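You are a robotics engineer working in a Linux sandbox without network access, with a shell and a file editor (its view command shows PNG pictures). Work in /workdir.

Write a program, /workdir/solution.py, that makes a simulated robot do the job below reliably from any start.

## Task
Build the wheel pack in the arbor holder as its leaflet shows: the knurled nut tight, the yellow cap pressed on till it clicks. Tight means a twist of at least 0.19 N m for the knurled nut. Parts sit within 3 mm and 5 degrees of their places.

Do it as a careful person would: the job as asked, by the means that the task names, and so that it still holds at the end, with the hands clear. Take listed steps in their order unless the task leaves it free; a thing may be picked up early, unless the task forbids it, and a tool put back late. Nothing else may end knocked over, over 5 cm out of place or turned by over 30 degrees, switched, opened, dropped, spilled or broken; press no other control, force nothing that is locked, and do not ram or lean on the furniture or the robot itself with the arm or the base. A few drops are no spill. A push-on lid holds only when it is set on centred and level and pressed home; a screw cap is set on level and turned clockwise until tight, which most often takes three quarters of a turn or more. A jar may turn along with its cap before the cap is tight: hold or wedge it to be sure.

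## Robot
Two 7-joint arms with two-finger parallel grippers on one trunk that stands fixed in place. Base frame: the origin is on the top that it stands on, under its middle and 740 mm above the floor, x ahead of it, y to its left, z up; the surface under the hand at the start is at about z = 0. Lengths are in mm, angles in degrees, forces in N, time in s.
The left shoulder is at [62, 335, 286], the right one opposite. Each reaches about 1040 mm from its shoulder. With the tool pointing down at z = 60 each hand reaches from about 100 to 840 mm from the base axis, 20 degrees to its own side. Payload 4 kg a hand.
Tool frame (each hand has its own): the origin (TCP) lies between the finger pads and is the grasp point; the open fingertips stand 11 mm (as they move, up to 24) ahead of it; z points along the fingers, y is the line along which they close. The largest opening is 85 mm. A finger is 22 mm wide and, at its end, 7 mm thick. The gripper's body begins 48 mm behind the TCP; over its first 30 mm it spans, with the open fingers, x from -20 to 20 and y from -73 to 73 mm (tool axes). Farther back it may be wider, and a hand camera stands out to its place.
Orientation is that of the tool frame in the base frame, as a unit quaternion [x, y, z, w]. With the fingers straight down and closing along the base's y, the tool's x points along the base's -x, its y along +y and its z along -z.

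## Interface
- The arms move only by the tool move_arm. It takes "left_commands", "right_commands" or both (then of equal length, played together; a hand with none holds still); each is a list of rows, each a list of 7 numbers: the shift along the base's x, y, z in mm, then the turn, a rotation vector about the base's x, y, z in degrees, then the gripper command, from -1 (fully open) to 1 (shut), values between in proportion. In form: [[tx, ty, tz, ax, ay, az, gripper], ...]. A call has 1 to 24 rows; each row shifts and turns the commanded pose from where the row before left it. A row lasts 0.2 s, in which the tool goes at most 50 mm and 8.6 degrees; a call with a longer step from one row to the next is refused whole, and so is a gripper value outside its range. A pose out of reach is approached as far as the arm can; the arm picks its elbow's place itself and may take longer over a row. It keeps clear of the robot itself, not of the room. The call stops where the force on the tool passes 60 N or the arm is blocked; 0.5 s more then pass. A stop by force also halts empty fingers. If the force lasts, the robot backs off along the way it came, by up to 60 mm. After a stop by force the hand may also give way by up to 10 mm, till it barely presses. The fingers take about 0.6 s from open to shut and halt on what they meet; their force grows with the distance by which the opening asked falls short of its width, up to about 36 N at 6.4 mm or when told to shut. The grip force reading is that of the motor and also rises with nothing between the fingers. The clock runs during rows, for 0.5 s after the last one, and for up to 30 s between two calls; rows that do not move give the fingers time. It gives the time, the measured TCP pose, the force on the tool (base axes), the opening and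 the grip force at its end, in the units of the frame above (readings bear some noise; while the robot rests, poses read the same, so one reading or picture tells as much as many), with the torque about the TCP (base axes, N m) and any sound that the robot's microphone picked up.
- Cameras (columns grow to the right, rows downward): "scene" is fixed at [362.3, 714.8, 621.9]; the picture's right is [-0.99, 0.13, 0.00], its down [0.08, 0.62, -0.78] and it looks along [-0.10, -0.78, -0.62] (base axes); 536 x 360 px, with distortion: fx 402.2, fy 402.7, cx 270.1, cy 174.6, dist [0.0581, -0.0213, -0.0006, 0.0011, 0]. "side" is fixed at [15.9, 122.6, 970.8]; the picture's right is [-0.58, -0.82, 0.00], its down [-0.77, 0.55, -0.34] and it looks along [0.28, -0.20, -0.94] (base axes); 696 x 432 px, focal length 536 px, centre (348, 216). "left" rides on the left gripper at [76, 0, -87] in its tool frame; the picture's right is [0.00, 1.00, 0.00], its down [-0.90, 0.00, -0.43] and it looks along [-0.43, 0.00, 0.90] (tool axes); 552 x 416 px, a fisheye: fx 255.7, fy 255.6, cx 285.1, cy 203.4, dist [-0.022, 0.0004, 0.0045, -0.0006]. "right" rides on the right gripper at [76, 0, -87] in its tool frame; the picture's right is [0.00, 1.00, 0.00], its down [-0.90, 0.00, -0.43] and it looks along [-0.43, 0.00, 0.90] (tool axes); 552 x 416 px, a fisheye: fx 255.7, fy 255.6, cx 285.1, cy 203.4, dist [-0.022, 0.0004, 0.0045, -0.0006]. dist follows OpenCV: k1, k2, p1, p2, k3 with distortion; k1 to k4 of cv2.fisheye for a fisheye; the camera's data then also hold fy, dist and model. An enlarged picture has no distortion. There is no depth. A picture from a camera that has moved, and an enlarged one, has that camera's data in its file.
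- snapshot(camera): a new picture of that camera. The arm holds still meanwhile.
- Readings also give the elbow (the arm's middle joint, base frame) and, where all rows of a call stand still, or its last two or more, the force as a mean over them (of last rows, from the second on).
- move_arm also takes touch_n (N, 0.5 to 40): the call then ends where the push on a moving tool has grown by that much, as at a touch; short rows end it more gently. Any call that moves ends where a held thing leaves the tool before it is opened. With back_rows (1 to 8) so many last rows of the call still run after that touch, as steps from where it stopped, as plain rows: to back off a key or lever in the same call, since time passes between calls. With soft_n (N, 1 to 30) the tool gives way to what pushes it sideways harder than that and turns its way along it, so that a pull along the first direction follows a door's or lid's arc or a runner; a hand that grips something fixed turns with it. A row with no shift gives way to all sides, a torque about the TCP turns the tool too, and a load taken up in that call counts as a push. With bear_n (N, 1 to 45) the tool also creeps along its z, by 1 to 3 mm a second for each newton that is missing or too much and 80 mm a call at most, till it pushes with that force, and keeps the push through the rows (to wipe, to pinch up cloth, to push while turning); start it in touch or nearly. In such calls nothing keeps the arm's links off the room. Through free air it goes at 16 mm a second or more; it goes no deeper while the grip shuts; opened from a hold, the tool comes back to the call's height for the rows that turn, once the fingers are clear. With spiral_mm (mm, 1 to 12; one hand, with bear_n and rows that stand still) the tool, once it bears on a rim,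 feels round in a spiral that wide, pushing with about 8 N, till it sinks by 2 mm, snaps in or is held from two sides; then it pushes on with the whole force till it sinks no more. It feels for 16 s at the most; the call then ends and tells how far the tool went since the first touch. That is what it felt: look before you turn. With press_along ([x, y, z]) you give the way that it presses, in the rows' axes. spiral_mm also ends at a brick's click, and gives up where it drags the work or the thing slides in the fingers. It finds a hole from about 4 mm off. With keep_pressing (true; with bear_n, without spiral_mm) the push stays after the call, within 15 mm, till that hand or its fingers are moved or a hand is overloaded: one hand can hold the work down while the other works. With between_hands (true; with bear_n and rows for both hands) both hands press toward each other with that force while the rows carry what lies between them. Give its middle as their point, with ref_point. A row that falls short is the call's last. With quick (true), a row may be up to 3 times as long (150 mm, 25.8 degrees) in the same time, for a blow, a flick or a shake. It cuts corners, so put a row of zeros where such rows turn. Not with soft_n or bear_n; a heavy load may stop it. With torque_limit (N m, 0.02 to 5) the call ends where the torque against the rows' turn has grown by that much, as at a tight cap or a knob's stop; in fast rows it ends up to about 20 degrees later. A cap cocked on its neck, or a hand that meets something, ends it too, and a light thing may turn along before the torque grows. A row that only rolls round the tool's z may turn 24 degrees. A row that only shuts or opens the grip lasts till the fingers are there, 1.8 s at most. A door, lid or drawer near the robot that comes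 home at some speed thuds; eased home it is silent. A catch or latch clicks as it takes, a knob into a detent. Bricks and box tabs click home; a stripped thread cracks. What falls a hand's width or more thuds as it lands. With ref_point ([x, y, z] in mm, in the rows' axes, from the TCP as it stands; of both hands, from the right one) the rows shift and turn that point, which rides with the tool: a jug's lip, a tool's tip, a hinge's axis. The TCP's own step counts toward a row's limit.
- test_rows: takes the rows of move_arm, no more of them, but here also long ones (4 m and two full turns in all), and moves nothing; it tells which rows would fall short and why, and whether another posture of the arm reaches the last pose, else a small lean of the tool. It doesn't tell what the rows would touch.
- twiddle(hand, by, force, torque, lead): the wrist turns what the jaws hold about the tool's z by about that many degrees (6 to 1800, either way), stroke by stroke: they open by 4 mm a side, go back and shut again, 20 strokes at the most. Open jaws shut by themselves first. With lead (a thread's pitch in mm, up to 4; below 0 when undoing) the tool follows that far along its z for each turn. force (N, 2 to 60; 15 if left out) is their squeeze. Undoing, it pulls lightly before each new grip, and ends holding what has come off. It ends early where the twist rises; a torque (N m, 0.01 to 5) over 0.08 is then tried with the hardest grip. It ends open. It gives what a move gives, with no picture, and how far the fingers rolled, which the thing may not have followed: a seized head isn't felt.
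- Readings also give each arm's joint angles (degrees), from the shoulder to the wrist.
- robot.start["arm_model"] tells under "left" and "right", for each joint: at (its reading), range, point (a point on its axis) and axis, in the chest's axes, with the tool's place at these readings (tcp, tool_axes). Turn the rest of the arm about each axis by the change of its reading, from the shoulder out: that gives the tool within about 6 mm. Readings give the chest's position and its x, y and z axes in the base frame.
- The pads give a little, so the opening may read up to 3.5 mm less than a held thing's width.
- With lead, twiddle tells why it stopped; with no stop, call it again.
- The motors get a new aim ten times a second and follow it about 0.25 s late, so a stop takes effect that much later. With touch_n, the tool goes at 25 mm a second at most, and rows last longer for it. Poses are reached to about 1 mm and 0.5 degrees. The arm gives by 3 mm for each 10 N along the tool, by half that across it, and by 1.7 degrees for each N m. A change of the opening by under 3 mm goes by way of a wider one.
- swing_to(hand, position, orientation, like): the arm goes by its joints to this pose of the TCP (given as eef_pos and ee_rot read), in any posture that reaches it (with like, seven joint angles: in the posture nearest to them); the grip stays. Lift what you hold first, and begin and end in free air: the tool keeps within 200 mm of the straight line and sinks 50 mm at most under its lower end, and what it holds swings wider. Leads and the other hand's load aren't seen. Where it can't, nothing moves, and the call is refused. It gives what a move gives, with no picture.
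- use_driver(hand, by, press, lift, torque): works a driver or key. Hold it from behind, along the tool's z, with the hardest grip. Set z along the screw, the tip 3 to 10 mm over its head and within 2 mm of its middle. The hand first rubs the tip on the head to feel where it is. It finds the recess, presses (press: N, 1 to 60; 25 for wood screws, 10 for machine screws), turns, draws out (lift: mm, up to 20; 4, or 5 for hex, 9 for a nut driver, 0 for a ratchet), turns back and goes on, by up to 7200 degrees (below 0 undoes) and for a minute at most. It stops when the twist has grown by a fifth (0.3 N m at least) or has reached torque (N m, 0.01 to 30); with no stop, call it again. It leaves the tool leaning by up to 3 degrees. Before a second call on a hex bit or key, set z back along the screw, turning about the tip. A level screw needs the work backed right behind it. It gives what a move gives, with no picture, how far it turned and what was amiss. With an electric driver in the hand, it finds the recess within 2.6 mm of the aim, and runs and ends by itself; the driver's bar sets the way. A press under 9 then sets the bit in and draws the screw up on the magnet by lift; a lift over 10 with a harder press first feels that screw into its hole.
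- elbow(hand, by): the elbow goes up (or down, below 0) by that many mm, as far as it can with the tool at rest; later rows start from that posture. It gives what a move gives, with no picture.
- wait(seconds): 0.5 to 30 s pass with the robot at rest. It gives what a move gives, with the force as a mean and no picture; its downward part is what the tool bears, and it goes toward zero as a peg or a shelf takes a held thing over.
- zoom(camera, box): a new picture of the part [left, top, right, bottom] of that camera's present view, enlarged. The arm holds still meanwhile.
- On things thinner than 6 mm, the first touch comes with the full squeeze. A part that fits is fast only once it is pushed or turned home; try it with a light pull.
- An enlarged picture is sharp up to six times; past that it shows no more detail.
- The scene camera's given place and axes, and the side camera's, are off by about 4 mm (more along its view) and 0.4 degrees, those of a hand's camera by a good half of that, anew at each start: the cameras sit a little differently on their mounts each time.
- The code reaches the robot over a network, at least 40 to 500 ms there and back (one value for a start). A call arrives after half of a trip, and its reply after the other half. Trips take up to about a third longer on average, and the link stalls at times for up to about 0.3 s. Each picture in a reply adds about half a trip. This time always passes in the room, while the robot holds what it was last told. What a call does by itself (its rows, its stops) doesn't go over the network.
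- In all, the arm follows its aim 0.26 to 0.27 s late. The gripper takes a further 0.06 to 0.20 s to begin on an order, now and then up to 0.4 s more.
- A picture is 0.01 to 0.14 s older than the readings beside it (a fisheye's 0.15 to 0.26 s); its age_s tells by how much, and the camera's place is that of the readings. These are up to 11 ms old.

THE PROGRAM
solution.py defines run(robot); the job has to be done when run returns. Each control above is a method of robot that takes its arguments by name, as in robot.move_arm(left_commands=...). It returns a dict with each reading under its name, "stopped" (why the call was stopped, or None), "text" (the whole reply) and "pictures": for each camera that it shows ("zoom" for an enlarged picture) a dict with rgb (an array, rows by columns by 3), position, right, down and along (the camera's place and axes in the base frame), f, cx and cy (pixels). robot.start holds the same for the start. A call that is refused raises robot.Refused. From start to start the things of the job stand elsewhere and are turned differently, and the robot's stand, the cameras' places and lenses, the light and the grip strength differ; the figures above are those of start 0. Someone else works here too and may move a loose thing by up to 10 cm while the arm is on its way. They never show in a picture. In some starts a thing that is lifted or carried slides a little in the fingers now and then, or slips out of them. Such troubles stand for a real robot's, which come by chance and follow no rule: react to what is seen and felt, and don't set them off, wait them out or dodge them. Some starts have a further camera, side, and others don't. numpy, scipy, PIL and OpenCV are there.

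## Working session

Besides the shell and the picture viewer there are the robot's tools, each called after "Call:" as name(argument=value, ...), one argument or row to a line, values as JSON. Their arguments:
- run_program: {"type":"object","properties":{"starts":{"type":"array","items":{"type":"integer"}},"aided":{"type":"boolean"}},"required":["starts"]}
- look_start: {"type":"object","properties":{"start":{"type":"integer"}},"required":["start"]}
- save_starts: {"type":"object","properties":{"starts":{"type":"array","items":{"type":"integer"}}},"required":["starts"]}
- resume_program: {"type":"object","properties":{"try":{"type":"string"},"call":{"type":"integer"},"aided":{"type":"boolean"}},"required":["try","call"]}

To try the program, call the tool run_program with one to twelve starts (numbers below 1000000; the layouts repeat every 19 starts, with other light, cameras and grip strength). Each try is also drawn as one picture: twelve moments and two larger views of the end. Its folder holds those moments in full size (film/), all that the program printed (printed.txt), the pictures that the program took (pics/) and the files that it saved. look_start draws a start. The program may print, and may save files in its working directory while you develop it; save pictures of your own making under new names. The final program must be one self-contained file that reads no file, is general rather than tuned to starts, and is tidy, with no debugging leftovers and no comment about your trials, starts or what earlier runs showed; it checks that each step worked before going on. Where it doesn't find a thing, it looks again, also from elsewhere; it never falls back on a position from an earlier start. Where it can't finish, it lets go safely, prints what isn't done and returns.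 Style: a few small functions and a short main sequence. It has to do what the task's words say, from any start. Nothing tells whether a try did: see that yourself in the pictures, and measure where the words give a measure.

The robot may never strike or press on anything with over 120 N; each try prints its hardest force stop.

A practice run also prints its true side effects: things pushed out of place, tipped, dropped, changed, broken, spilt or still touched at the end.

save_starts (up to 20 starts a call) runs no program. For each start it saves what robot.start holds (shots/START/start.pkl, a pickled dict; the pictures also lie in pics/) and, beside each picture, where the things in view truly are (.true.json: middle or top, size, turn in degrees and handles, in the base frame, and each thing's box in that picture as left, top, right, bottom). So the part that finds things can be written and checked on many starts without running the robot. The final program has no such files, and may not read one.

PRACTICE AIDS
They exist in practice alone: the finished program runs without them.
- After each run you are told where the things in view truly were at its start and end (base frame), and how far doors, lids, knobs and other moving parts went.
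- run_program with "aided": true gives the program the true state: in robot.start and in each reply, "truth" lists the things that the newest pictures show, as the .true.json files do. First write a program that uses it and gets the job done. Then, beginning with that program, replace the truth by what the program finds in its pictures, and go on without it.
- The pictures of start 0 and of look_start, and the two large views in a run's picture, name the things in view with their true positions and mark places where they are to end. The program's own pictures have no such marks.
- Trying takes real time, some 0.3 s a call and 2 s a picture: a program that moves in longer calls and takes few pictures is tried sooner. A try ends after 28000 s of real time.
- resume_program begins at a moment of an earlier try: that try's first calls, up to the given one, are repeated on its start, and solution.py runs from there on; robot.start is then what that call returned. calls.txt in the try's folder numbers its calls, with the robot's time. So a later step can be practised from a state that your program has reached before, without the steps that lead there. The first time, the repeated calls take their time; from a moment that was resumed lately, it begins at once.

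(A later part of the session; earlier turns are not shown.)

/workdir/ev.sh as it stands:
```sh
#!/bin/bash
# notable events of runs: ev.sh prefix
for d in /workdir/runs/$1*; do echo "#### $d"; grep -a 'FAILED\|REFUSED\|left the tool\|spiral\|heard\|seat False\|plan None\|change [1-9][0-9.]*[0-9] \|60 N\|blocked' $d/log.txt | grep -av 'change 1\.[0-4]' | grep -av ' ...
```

```bash
cd /workdir && grep -a -B3 -A2 'REFUSED' runs/018_*/log.txt | cut -c1-330 | head -70; ./ev.sh 018 200 | head -120
```

```text
runs/018_start19/log.txt-[1622 3439s] hold [-8.2  0.2 21.8] axis [ 93.9  -0.1 -34.5] score 0.48 change 3.9 [315.9  42.1 222.6] tilt 3.6 yaw 60.1 TRUE [316.0, 42.0, 224.0] 1 27.0
runs/018_start19/log.txt-[1623 3441s]     l move_ 3x[ 0.   0.  36.5  0.   0.   0. ]  [324.4, 58.3, 273.4] F [0.3, -0.2, -0.7] M [0.01, 0.01, -0.01] w 18.8   
runs/018_start19/log.txt-[1624 3442s]     l swing   [324.8, 58.6, 323.6] F [0.0, -0.9, -0.2] M [0.04, 0.02, 0.01] w 18.8 [ -1  30  -3 110 -57  93 144]  
runs/018_start19/log.txt:[1625 3442s]     REFUSED swing_to it found no way there; nothing moved
runs/018_start19/log.txt-[1625 3442s] bring_over FAILED swing_to was refused: it found no way there; nothing moved
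runs/018_start19/log.txt-[1625 3442s] insert FAILED swing_to was refused: it found no way there; nothing moved
#### /workdir/runs/018_start19
[240 472s] survey FAILED the knurled nut was not found
[378 746s] hold [59.3 -0.3 25.4] axis [-100.     0.3   -2. ] score 0.61 change 4.1 [289.1 218.  170.3] tilt 89.4 yaw 88.9 TRUE [289.0, 216.0, 173.0] 90 0.0
[383 760s] hold [61.5 -0.4 23.4] axis [-100.     0.1   -1.9] score 0.60 change 3.0 [317.9  42.8 150.2] tilt 0.4 yaw 0.1 TRUE [319.0, 43.0, 150.0] 1 1.0
[558 1078s] survey FAILED the knurled nut was not found
[709 1350s] survey FAILED the knurled nut was not found
[860 1622s] survey FAILED the knurled nut was not found
[890 1694s] hold [-9.1 -0.4 25.7] axis [ 75.   -0.  -66.1] score 0.31 change 9.2 [314.8  43.4 216.8] tilt 7.9 yaw 44.8 TRUE [315.0, 43.0, 225.0] 1 5.0
[895 1700s] hold [-7.7 -0.1 23.8] axis [ 71.3   0.1 -70.1] score 0.36 change 3.5 [315.4  40.7 226.4] tilt 2.9 yaw 44.8 TRUE [315.0, 40.0, 232.0] 8 5.0
[900 1706s] hold [-3.9 -0.4 19.8] axis [ 68.7  -0.1 -72.7] score 0.59 change 6.3 [315.8  41.4 229.5] tilt 2.3 yaw 44.8 TRUE [316.0, 41.0, 230.0] 6 5.0
[905 1712s] hold [-3.9 -0.8 20.1] axis [ 64.2  -0.  -76.7] score 0.63 change 2.0 [313.9  40.8 223.8] tilt 3.4 yaw 44.9 TRUE [314.0, 40.0, 224.0] 3 5.0
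[957 1843s] hold [ 0.9 -0.4 10.8] axis [ 57.   -0.1 -82.2] score 0.30 change 3.1 [315.4  43.4 220.9] tilt 5.2 yaw 60.0 TRUE [315.0, 43.0, 222.0] 0 39.0
[962 1850s] hold [ 2.1 -0.6 10.8] axis [ 63.5  -0.  -77.3] score 0.60 change 2.8 [316.4  41.3 222.5] tilt 5.0 yaw 59.5 TRUE [316.0, 40.0, 223.0] 6 39.0
[996 1935s] grip FAILED the black spacer has moved
[1004 1954s] inspect FAILED the black spacer is no longer where it was
[1013 1975s] seat False 0.02 0.00 [ 0.3 -0.2  2.6] [314.8  40.6 105.6] tilt 0.0 yaw 0.0 TRUE [174.0, -21.0, 12.0] 0 22.0
[1179 2306s] hold [-9.1 -0.7 22.1] axis [ 73.7   0.1 -67.6] score 0.80 change 1.6 [242.9 339.8 254.8] tilt 29.8 yaw 14.0 TRUE [244.0, 339.0, 255.0] 30 15.0
[1186 2323s] hold [-10.1  -0.7  21.2] axis [ 74.7  -0.3 -66.5] score 0.65 change 1.9 [312.   41.  224.1] tilt 0.9 yaw 60.0 TRUE [312.0, 40.0, 224.0] 0 61.0
[1277 2530s] bring_over FAILED the brass bush needs another grip
[1322 2647s] plan None 3.9s
[1322 2647s] plan None 3.7s
[1335 2683s] inspect FAILED the knurled nut is no longer where it was
[1393 2763s] plan None 3.9s
[1393 2763s] plan None 3.8s
[1405 2805s] inspect FAILED the knurled nut is no longer where it was
[1493 2962s] hold [ 1.  -0.9 18.9] axis [   1.     0.1 -100. ] score 0.60 change 2.1 [314.3  42.  225. ] tilt 0.7 yaw 59.9 TRUE [315.0, 41.0, 224.0] 0 39.0
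[1565 3304s] hold [-2.5  0.  25.2] axis [  6.2   0.1 -99.8] score 0.32 change 4.4 [314.   42.  222.3] tilt 1.9 yaw 44.9 TRUE [316.0, 40.0, 226.0] 3 1.0
[1570 3310s] hold [ 0.2 -0.7 21.6] axis [  8.2   0.  -99.7] score 0.41 change 5.2 [317.7  40.  229.3] tilt 0.8 yaw 44.8 TRUE [318.0, 39.0, 229.0] 5 1.0
[1575 3316s] hold [-9.7 -0.5 33.6] axis [ 18.2  -0.1 -98.3] score 0.32 change 17.0 [309.7  47.5 211.8] tilt 5.5 yaw 44.9 TRUE [316.0, 41.0, 224.0] 6 1.0
[1580 3322s] hold [-23.3  -1.   47.3] axis [ 65.6   0.2 -75.5] score 0.37 change 27.9 [308.8  50.2 209.4] tilt 30.2 yaw 45.2 TRUE [321.0, 36.0, 239.0] 12 0.0
[1580 3322s] bring_over FAILED the yellow cap keeps sliding in the fingers
[1614 3413s] hold [-5.3 -0.4 22.2] axis [ 95.9   0.  -28.4] score 0.50 change 2.7 [ 282.8 -338.9  250.5] tilt 89.1 yaw 71.0 TRUE [283.0, -340.0, 251.0] 90 59.0
[1622 3439s] hold [-8.2  0.2 21.8] axis [ 93.9  -0.1 -34.5] score 0.48 change 3.9 [315.9  42.1 222.6] tilt 3.6 yaw 60.1 TRUE [316.0, 42.0, 224.0] 1 27.0
[1625 3442s]     REFUSED swing_to it found no way there; nothing moved
[1625 3442s] bring_over FAILED swing_to was refused: it found no way there; nothing moved
[1657 3531s] hold [-4.5  0.  26. ] axis [ 11.4   0.  -99.3] score 0.29 change 9.5 [ 292.  -325.1  244.4] tilt 10.3 yaw 31.4 TRUE [295.0, -323.0, 250.0] 4 27.0
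[1663 3542s] hold [-10.7  -0.4  31.5] axis [ 20.    0.3 -98. ] score 0.34 change 9.7 [310.5  45.8 218.4] tilt 4.8 yaw 44.7 TRUE [316.0, 40.0, 230.0] 7 39.0
[1673 3556s]     l move_ 3x[0. 0. 0. 0. 0. 0.]  [317.4, 38.5, 237.1] F [-0.2, 0.2, 0.1] M [0.02, 0.01, 0.0] w 32.1   ['heard: thud']
[1681 3571s] seat False 0.06 0.00 [-0.3  0.4 -1.5] [315.   41.7 203.5] tilt 0.0 yaw 89.9 TRUE [473.0, -18.0, 9.0] 90 87.0
[1689 3584s] seat False 0.11 0.00 [ 0.9 -0.1  1.9] [316.2  41.3 206.9] tilt 0.0 yaw 89.9 TRUE [473.0, -18.0, 9.0] 90 87.0
[1749 3669s] plan None 1.7s
[1757 3703s] plan None 1.8s
[1757 3703s] plan None 3.0s
[1766 3727s] seat False 0.13 0.00 [ 1.2  0.5 -2.7] [315.7  41.3 202.3] tilt 0.0 yaw 0.0 TRUE [473.0, -18.0, 9.0] 90 87.0
[1825 3809s] plan None 1.8s
[1832 3832s] plan None 1.6s
[1832 3832s] plan None 2.9s
[1840 3853s] seat False 0.15 0.01 [ 0.7  1.1 -2.9] [316.   42.5 202.1] tilt 0.0 yaw 89.9 TRUE [473.0, -18.0, 9.0] 90 87.0
[1900 3937s] plan None 1.8s
[1908 3972s] plan None 2.0s
[1908 3972s] plan None 3.6s
[1917 3997s] seat False 0.13 0.00 [ 1.   0.6 -2.2] [315.6  41.5 202.8] tilt 0.0 yaw 0.0 TRUE [473.0, -18.0, 9.0] 90 87.0
[2061 4195s] plan None 1.6s
[2061 4195s] plan None 2.9s
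[2069 4229s] plan None 1.6s
[2069 4229s] plan None 2.8s
[2078 4253s] seat False 0.06 0.00 [-0.2 -0.1  1. ] [314.4  40.7 206. ] tilt 0.0 yaw 0.0 TRUE [473.0, -18.0, 9.0] 90 87.0
[2136 4332s] plan None 1.9s
[2143 4357s] plan None 1.7s
[2143 4357s] plan None 3.0s
[2151 4377s] seat False 0.07 0.00 [ 0.2  0.9 -2.5] [315.5  42.3 202.5] tilt 0.0 yaw 89.9 TRUE [473.0, -18.0, 9.0] 90 87.0
[2210 4460s] plan None 1.7s
[2218 4493s] plan None 1.7s
[2218 4493s] plan None 3.0s
[2227 4517s] seat False 0.13 0.00 [ 1.3  0.6 -2.5] [315.9  41.4 202.5] tilt 0.0 yaw 0.0 TRUE [473.0, -18.0, 9.0] 90 87.0
[2370 4715s] plan None 1.8s
[2370 4715s] plan None 3.2s
[2378 4750s] plan None 1.8s
[2378 4750s] plan None 3.0s
#### /workdir/runs/018_start21
[110 245s] hold [-27.7   0.8 114.8] axis [ 27.   -0.1 -96.3] score 0.62 change 4.0 [311.  241.3 238.6] tilt 0.3 yaw 22.4 TRUE [310.0, 240.0, 240.0] 0 18.0
[116 264s] hold [-22.4  -0.  130.5] axis [ 12.1  -0.  -99.3] score 0.51 change 19.0 [365.4  -9.7 140.1] tilt 8.6 yaw 89.6 TRUE [365.0, -14.0, 156.0] 8 85.0
[122 284s] hold [-19.9  -0.  138.9] axis [ 19.8   0.3 -98. ] score 0.43 change 9.7 [366.9   0.8 146.2] tilt 4.4 yaw 0.1 TRUE [367.0, 0.0, 170.0] 0 85.0
[128 304s] hold [-19.3  -0.2 132.1] axis [  9.1   0.  -99.6] score 0.41 change 9.0 [366.2  -1.7 160.9] tilt 6.3 yaw 0.1 TRUE [366.0, -6.0, 178.0] 4 85.0
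[134 323s] hold [-15.3  -0.  121. ] axis [ 12.8  -0.  -99.2] score 0.48 change 12.7 [366.6  -2.6 165.6] tilt 1.9 yaw 0.2 TRUE [367.0, -2.0, 170.0] 1 85.0
[134 323s] bring_over FAILED the arbor keeps sliding in the fingers
[164 398s] hold [ -0.3  -1.  118.9] axis [  -2.    -0.2 -100. ] score 0.50 change 4.8 [216.  -97.5 237.4] tilt 1.2 yaw 23.1 TRUE [217.0, -98.0, 239.0] 0 28.0
[169 408s] hold [  0.2  -1.2 117.6] axis [  -0.7   -0.  -100. ] score 0.62 change 2.1 [366.6  -7.8 155. ] tilt 0.8 yaw 0.0 TRUE [366.0, -9.0, 156.0] 1 5.0
[174 431s]     l move_ 1x[0. 0. 0. 0. 0. 0.] {'bear_n': 8, 'spiral_mm': 4, 'press_along': [0, 0, -1]} [365.3, -10.3, 203.2] F [-0.1, 1.8, 3.5] M [0.13, -0.05, -0.02] w 19.3   ['the left tool went sinc
[179 442s]     l swing   [364.7, -9.5, 303.6] F [0.4, -0.5, 0.2] M [-0.01, -0.02, -0.01] w 0.2 [46 21 -3 81  2 78 39] STOP stopped (left hand): the held thing left the tool; ['heard: thud', 'stopped (
[179 442s] bring_over FAILED the left arm was stopped on its way (stopped (left hand): the held thing left the tool; the commanded pose is now the measured one)
[190 468s] seat False 0.03 0.03 [ 1.2 -0.2 -1.7] [367.1  -9.1 112.3] tilt 0.0 yaw 0.1 TRUE [365.0, -10.0, 242.0] 0 10.0
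[339 731s] survey FAILED the arbor was not found
[348 752s] seat False 0.03 0.03 [0.7 0.1 1.3] [366.5  -8.8 115.3] tilt 0.0 yaw 0.1 TRUE [365.0, -10.0, 242.0] 0 10.0
[498 1015s] survey FAILED the arbor was not found
[507 1036s] seat False 0.03 0.03 [0.8 0.4 1.8] [366.6  -8.4 115.8] tilt 0.0 yaw 0.1 TRUE [365.0, -10.0, 242.0] 0 10.0
[657 1305s] survey FAILED the arbor was not found
[666 1327s] seat False 0.03 0.03 [0.1 0.3 1.5] [365.9  -8.5 115.5] tilt 0.0 yaw 0.1 TRUE [365.0, -10.0, 242.0] 0 10.0
[816 1594s] survey FAILED the arbor was not found
[825 1615s] seat False 0.03 0.03 [0.7 0.3 2.2] [366.5  -8.6 116.2] tilt 0.0 yaw 0.1 TRUE [365.0, -10.0, 242.0] 0 10.0
[975 1879s] survey FAILED the arbor was not found
[984 1900s] seat False 0.03 0.03 [0.5 0.2 2.1] [366.4  -8.7 116.1] tilt 0.0 yaw 0.1 TRUE [365.0, -10.0, 242.0] 0 10.0
[1134 2169s] survey FAILED the arbor was not found
[1143 2190s] seat False 0.04 0.04 [0.3 0.5 1.7] [366.1  -8.4 115.7] tilt 0.0 yaw 0.1 TRUE [365.0, -10.0, 242.0] 0 10.0
[1293 2453s] survey FAILED the arbor was not found
[1302 2474s] seat False 0.04 0.04 [0.2 0.3 1.5] [366.   -8.6 115.5] tilt 0.0 yaw 0.1 TRUE [365.0, -10.0, 242.0] 0 10.0
[1452 2739s] survey FAILED the arbor was not found
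#### /workdir/runs/018_start25
[86 151s] plan None 9.0s
[96 210s] plan None 4.6s
[110 255s] hold [-13.    0.6   8.3] axis [ 99.1   0.  -13.5] score 0.23 change 19.7 [353.5 270.4 192.6] tilt 73.5 yaw 64.7 TRUE [350.0, 263.0, 124.0] 150 51.0
[114 265s]     r move_ 3x[0. 0. 0. 0. 0. 0.]  [177.6, 178.4, 164.6] F [0.0, -0.1, -0.9] M [-0.01, 0.0, -0.03] w 56.3   ['heard: thud']
[122 288s] inspect FAILED the arbor is no longer where it was
[131 307s] seat False 0.04 0.04 [ 0.1 -0.6  0.7] [ 364.4 -111.2  114.7] tilt 0.0 yaw 90.0 TRUE [227.0, 194.0, 17.0] 97 9.0
[212 460s] hold [-26.1  -0.2  26.9] axis [ 98.6   0.2 -16.4] score 0.44 change 1.5 [228.6 193.1 165.2] tilt 97.8 yaw 8.9 TRUE [228.0, 193.0, 167.0] 97 8.0
[218 481s] hold [-26.3   1.3  27.8] axis [ 98.1  -0.1 -19.3] score 0.44 change 1.9 [ 361.8 -108.7  153.6] tilt 1.4 yaw 0.2 TRUE [362.0, -108.0, 154.0] 1 89.0
[262 576s] hold [-6.7  0.7 21.9] axis [ 63.1  -0.  -77.5] score 0.62 change 1.9 [ 361.4 -108.4  221.9] tilt 2.4 yaw 45.2 TRUE [362.0, -109.0, 222.0] 3 32.0
[309 678s] hold [-2.2  0.8 12.3] axis [ 64.5   0.1 -76.4] score 0.68 change 1.5 [ 289.3 -332.5  249.9] tilt 0.4 yaw 44.3 TRUE [290.0, -333.0, 250.0] 0 89.0
[317 696s] hold [-3.1 -1.2 11.5] axis [ 67.8   0.3 -73.5] score 0.45 change 2.4 [ 362.5 -108.2  222.6] tilt 2.4 yaw 30.1 TRUE [364.0, -109.0, 223.0] 1 75.0
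[350 773s] grip FAILED the black spacer has moved
[359 799s] inspect FAILED the black spacer is no longer where it was
[368 818s] seat False 0.02 0.00 [-0.8 -0.   1.3] [ 363.1 -109.5  104.3] tilt 0.0 yaw 0.1 TRUE [486.0, -194.0, 12.0] 0 83.0
[546 1185s] hold [-0.9 -0.8 24.2] axis [ 48.9   0.1 -87.2] score 0.67 change 1.5 [ 363.2 -111.4  224.7] tilt 0.5 yaw 59.6 TRUE [364.0, -111.0, 225.0] 0 17.0
[727 1736s] grip FAILED the yellow cap has moved
[752 1795s] hold [ 0.  -0.4 17.3] axis [ 32.5  -0.  -94.6] score 0.53 change 4.5 [ 296.5 -401.1  252.8] tilt 2.5 yaw 9.6 TRUE [297.0, -402.0, 249.0] 0 34.0
[752 1795s] bring_over FAILED the yellow cap needs another grip
[784 1881s] hold [-0.5  0.4 22.7] axis [  3.7  -0.  -99.9] score 0.49 change 3.4 [464.3 -74.3 246.5] tilt 2.5 yaw 69.9 TRUE [466.0, -74.0, 248.0] 0 52.0
[806 1920s]     r move_ 19x[  0.   0. -18.   0.   0.   0.]  [364.5, -109.7, 236.9] F [-0.5, 0.2, 0.2] M [-0.01, 0.02, 0.01] w 0.3  STOP stopped in row 19 (right hand): the force on the tool changed by
#### /workdir/runs/018_start32
[238 500s] survey FAILED the knurled nut was not found
```

```bash
cd /workdir && awk -F'[][ ]' '$2>=169 && $2<=179' runs/018_start21/log.txt | cut -c1-420; echo; awk -F'[][ ]' '$2>=388 && $2<=400' runs/018_start19/log.txt | cut -c1-330; echo;  awk -F'[][ ]' '$2>=218 && $2<=232' runs/018_start25/log.txt | cut -c1-330; echo; awk -F'[][ ]' '$2>=1668 && $2<=1675' runs/018_start19/log.txt | cut -c1-330; grep -a -h '\] inspect' runs/018*/log.txt | cut -c1-60 | awk '{$1="";$2="";print}' | cut -d[ -f1 | tr '\n' ';'
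```

```text
[169 408s] hold [  0.2  -1.2 117.6] axis [  -0.7   -0.  -100. ] score 0.62 change 2.1 [366.6  -7.8 155. ] tilt 0.8 yaw 0.0 TRUE [366.0, -9.0, 156.0] 1 5.0
[169 408s] over; place [365.9  -8.9  58. ]
[170 410s]     l move_ 2x[-1.5 -0.9 -7.  -0.1 -0.7  0. ]  [366.7, -10.1, 209.8] F [-0.4, 0.1, -6.6] M [-0.01, -0.01, 0.01] w 19.7   
[171 411s]     l move_ 4x[  0.   0. -12.   0.   0.   0.]  [367.2, -10.3, 202.7] F [0.1, 0.0, -5.3] M [0.02, -0.08, -0.02] w 19.7  STOP stopped in row 4 (left hand): the force on the tool changed by as much as was asked; the c 
[172 413s]     l move_ 4x[  0.   0. -12.   0.   0.   0.]  [367.3, -10.3, 202.7] F [-0.1, 0.7, -5.8] M [0.05, -0.03, -0.03] w 19.7  STOP stopped in row 3 (left hand): the force on the tool changed by as much as was asked; the c 
[173 414s]     l move_ 4x[  0.   0. -12.   0.   0.   0.]  [367.4, -10.3, 202.7] F [0.7, -0.2, -5.2] M [-0.02, -0.02, -0.03] w 19.7  STOP stopped in row 3 (left hand): the force on the tool changed by as much as was asked; the c 
[173 414s] slid, short 27.1
[174 431s]     l move_ 1x[0. 0. 0. 0. 0. 0.] {'bear_n': 8, 'spiral_mm': 4, 'press_along': [0, 0, -1]} [365.3, -10.3, 203.2] F [-0.1, 1.8, 3.5] M [0.13, -0.05, -0.02] w 19.3   ['the left tool went since the first touch: [-1.8, 0.2, 0.6]']
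[175 433s]     l move_ 4x[  0.   0. -12.   0.   0.   0.]  [364.9, -10.1, 203.1] F [0.3, 0.7, -3.6] M [-0.02, -0.01, -0.03] w 19.3  STOP stopped in row 3 (left hand): the force on the tool changed by as much as was asked; the c 
[176 434s]     l move_ 4x[  0.   0. -12.   0.   0.   0.]  [365.3, -10.0, 203.1] F [0.1, 0.3, -5.8] M [-0.02, -0.1, 0.01] w 19.3  STOP stopped in row 3 (left hand): the force on the tool changed by as much as was asked; the c 
[176 434s] slid, short 27.5
[177 436s]     l move_ 7x[  0.    0.  100.5   0.    0.    0. ]  [365.7, -10.1, 303.8] F [1.0, 0.1, -6.8] M [-0.01, -0.02, 0.0] w 19.3   
[178 437s]     l move_ 1x[0. 0. 0. 0. 0. 0.]  [365.8, -10.2, 303.3] F [-0.2, -0.5, -6.2] M [-0.02, -0.01, -0.01] w 19.3   
[179 442s]     l swing   [364.7, -9.5, 303.6] F [0.4, -0.5, 0.2] M [-0.01, -0.02, -0.01] w 0.2 [46 21 -3 81  2 78 39] STOP stopped (left hand): the held thing left the tool; the commanded pose is now the measured  ['heard: thud', 'stopped (left hand): the held thing left the tool; the commanded pose is now the measured one']
[179 442s] bring_over FAILED the left arm was stopped on its way (stopped (left hand): the held thing left the tool; the commanded pose is now the measured one)
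[179 442s] insert FAILED the left arm was stopped on its way (stopped (left hand): the held thing left the tool; the commanded pose is now the measured one)
[179 442s] fit FAILED the left arm was stopped on its way (stopped (left hand): the held thing left the tool; the commanded pose is now the measured one)
[179 442s] free_hand arbor

[388 770s] hold [61.6 -0.3 23.1] axis [-100.    -0.1   -1.7] score 0.62 change 0.7 [317.2  40.4 153.5] tilt 0.1 yaw 89.7 TRUE [318.0, 41.0, 154.0] 1 0.0
[388 770s] over; place [315.3  41.4  58. ]
[389 771s]     l move_ 2x[-1.9  1.  -5.5 -0.1  0.1  0.2]  [325.3, 60.5, 154.8] F [-0.6, -0.6, -6.4] M [0.07, -0.04, 0.02] w 19.5   
[390 772s]     l move_ 1x[ 1.6 -0.3 -0.8  0.1 -0.3 -0.3]  [326.3, 60.6, 153.6] F [-0.2, 1.1, -6.6] M [0.08, -0.07, 0.03] w 19.5   
[391 774s]     l move_ 4x[  0.   0. -12.   0.   0.   0.]  [325.8, 60.6, 147.9] F [0.2, -1.7, -5.0] M [-0.01, -0.06, -0.02] w 19.5  STOP stopped in row 4 (left hand): the force on the tool changed by as much as was asked; the c 
[392 775s]     l move_ 4x[  0.   0. -12.   0.   0.   0.]  [325.6, 60.6, 147.7] F [0.0, -0.1, -5.4] M [0.1, -0.09, 0.0] w 19.5  STOP stopped in row 3 (left hand): the force on the tool changed by as much as was asked; the c 
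[393 777s]     l move_ 4x[  0.   0. -12.   0.   0.   0.]  [326.2, 60.1, 136.6] F [0.0, -2.1, -5.3] M [-0.12, -0.06, 0.02] w 19.5   
[394 778s]     l move_ 4x[  0.   0. -12.   0.   0.   0.]  [326.3, 60.0, 124.1] F [0.9, -2.9, -3.2] M [-0.02, -0.09, -0.08] w 19.5   
[395 780s]     l move_ 4x[ 0.1 -0.3 -4.1  0.   0.   0. ]  [326.3, 60.0, 120.3] F [-0.7, -2.0, -2.4] M [-0.06, -0.07, -0.11] w 19.5   
[395 780s] slid, short 0.3
[396 783s]     l move_ 3x[0. 0. 0. 0. 0. 0.]  [326.3, 59.7, 120.1] F [-0.8, 1.3, 0.3] M [-0.02, 0.02, 0.0] w 32.1   
[397 786s]     l move_ 15x[  0.    0.  218.5   0.    0.    0. ]  [326.6, 60.4, 338.4] F [0.4, 0.8, 0.0] M [0.01, -0.01, 0.02] w 32.1   
[398 789s]     l move_ 3x[0. 0. 0. 0. 0. 0.]  [326.4, 60.3, 338.1] F [-1.1, 0.4, 0.0] M [-0.02, -0.02, -0.01] w 85.2   
[399 793s]     l swing   [300.2, 99.5, 330.5] F [0.7, 0.4, 0.1] M [-0.02, -0.01, 0.03] w 85.2 [ 38   4  -6  98   1  78 -60]  
[400 794s]     l swing   [300.1, 99.7, 330.3] F [0.6, 0.4, 0.4] M [-0.04, -0.02, -0.01] w 85.2 [ 38   4  -6  99   0  78 -60]  

[218 481s] hold [-26.3   1.3  27.8] axis [ 98.1  -0.1 -19.3] score 0.44 change 1.9 [ 361.8 -108.7  153.6] tilt 1.4 yaw 0.2 TRUE [362.0, -108.0, 154.0] 1 89.0
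[218 481s] over; place [ 364.3 -110.6   58. ]
[219 482s]     r move_ 2x[ 2.3 -1.3 -5.1  1.2  0.8 -0.2]  [354.7, -90.8, 121.9] F [0.1, 0.7, -6.7] M [0.15, 0.05, 0.03] w 19.6   
[220 483s]     r move_ 1x[-0.2  0.1  1.3  0.1 -0.2  0.3]  [354.9, -91.1, 124.1] F [0.0, 0.5, -6.1] M [0.13, 0.06, 0.03] w 19.6   
[221 485s]     r move_ 4x[  0.   0. -12.   0.   0.   0.]  [354.9, -92.6, 111.8] F [-1.3, 0.0, -6.4] M [0.16, 0.07, -0.01] w 19.6   
[222 486s]     r move_ 4x[  0.   0. -12.   0.   0.   0.]  [354.5, -92.4, 100.2] F [-0.5, -0.7, -6.5] M [0.05, 0.12, 0.02] w 19.6   
[223 488s]     r move_ 4x[  0.   0. -11.   0.   0.   0.]  [354.8, -91.8, 90.0] F [-3.4, -2.2, -4.9] M [0.01, 0.24, -0.02] w 19.6   
[224 489s]     r move_ 4x[-0.5 -0.2 -0.8  0.   0.   0. ]  [354.7, -92.0, 89.6] F [-0.6, -0.6, -5.3] M [0.07, 0.13, -0.02] w 19.6   
[224 489s] slid, short 0.4
[225 491s]     r move_ 3x[0. 0. 0. 0. 0. 0.]  [355.1, -92.1, 89.6] F [0.0, -0.1, 0.7] M [0.0, -0.02, 0.0] w 32.5   
[226 494s]     r move_ 13x[  0.    0.  192.6   0.    0.    0. ]  [354.9, -91.6, 282.3] F [-0.3, -0.8, 0.2] M [0.02, 0.01, 0.02] w 32.5   
[227 496s]     r move_ 3x[0. 0. 0. 0. 0. 0.]  [355.3, -91.3, 282.1] F [0.2, -0.1, 0.1] M [-0.01, 0.03, 0.02] w 85.1   
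[228 499s]     r swing   [357.4, -174.0, 230.4] F [-1.3, 0.5, 0.0] M [0.02, -0.01, -0.03] w 85.1 [ 46  34   5  88  15  94 -98]  
[229 502s]     r swing   [429.5, -165.7, 290.9] F [-0.2, 0.0, 0.6] M [0.02, 0.0, 0.01] w 85.1 [ 12  22  -1  86 -14  84 -51]  
[232 509s]     r swing   [349.2, -26.9, 290.8] F [-0.3, 0.0, -0.7] M [0.0, 0.01, 0.01] w 85.1 [54 25 -3 80 13 88 42]  

[1668 3549s] hold [-9.9 -0.3 30.6] axis [ 20.4   0.  -97.9] score 0.35 change 1.3 [315.   41.2 225.5] tilt 0.3 yaw 44.8 TRUE [320.0, 36.0, 237.0] 12 39.0
[1668 3549s] over; place [315.3  41.4 205. ]
[1669 3550s]     l move_ 2x[ 0.2  0.1 -6.5  0.1 -0.2  0.1]  [318.5, 39.5, 252.1] F [0.1, -0.3, 0.1] M [-0.04, -0.01, -0.02] w 19.3   
[1670 3551s]     l move_ 1x[-1.  -0.8 -1.1  0.1 -0.2  0.1]  [317.2, 38.5, 250.9] F [0.6, -0.1, 0.3] M [-0.02, 0.01, 0.0] w 19.3   
[1671 3553s]     l move_ 4x[  0.   0. -12.   0.   0.   0.]  [317.4, 38.4, 238.4] F [0.1, 0.7, -0.6] M [0.01, 0.01, 0.0] w 19.3   
[1672 3554s]     l move_ 4x[ 0.   0.  -1.4  0.   0.   0. ]  [317.6, 38.2, 237.0] F [-0.3, -0.3, 1.4] M [-0.01, -0.01, -0.02] w 19.3   
[1672 3554s] slid, short -0.0
[1673 3556s]     l move_ 3x[0. 0. 0. 0. 0. 0.]  [317.4, 38.5, 237.1] F [-0.2, 0.2, 0.1] M [0.02, 0.01, 0.0] w 32.1   ['heard: thud']
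[1674 3557s]     l move_ 2x[ 0.   0.  26.1  0.   0.   0. ]  [317.4, 38.4, 262.4] F [-0.4, -0.7, 0.4] M [0.02, 0.0, -0.01] w 32.1   
[1675 3559s]     l move_ 3x[0. 0. 0. 0. 0. 0.]  [317.4, 38.2, 262.5] F [-0.2, 0.4, 0.4] M [0.01, 0.01, -0.02] w 85.4   
  inspect arbor 0.52 ;  inspect blue spacer 0.76 ;  inspect wide wheel 0.75 ;  inspect black spacer 0.76 ;  inspect FAILED the black spacer is no longer wh;  inspect black spacer 0.74 ;  inspect narrow wheel 0.78 ;  inspect red spacer 0.82 ;  inspect cup wheel 0.55 ;  inspect brass bush 0.74 ;  inspect brass bush 0.82 ;  inspect FAILED the knurled nut is no longer whe;  inspect FAILED the knurled nut is no longer whe;  inspect knurled nut 0.69 ;  inspect yellow cap 0.67 ;  inspect yellow cap 0.63 ;  inspect yellow cap 0.51 ;  inspect yellow cap 0.64 ;  inspect yellow cap 0.68 ;  inspect yellow cap 0.66 ;  inspect yellow cap 0.65 ;  inspect yellow cap 0.66 ;  inspect yellow cap 0.63 ;  inspect yellow cap 0.63 ;  inspect arbor 0.56 ;  inspect arbor 0.56 ;  inspect arbor 0.50 ;  inspect FAILED the arbor is no longer where it wa;  inspect arbor 0.54 ;  inspect blue spacer 0.74 ;  inspect wide wheel 0.79 ;  inspect black spacer 0.75 ;  inspect FAILED the black spacer is no longer wher;  inspect black spacer 0.75 ;  inspect narrow wheel 0.78 ;  inspect red spacer 0.74 ;  inspect cup wheel 0.56 ;  inspect brass bush 0.76 ;  inspect knurled nut 0.65 ;  inspect yellow cap 0.74 ;  inspect yellow cap 0.71 ;  inspect yellow cap 0.70 ;  inspect arbor 0.56 ;  inspect arbor 0.45 ;
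```

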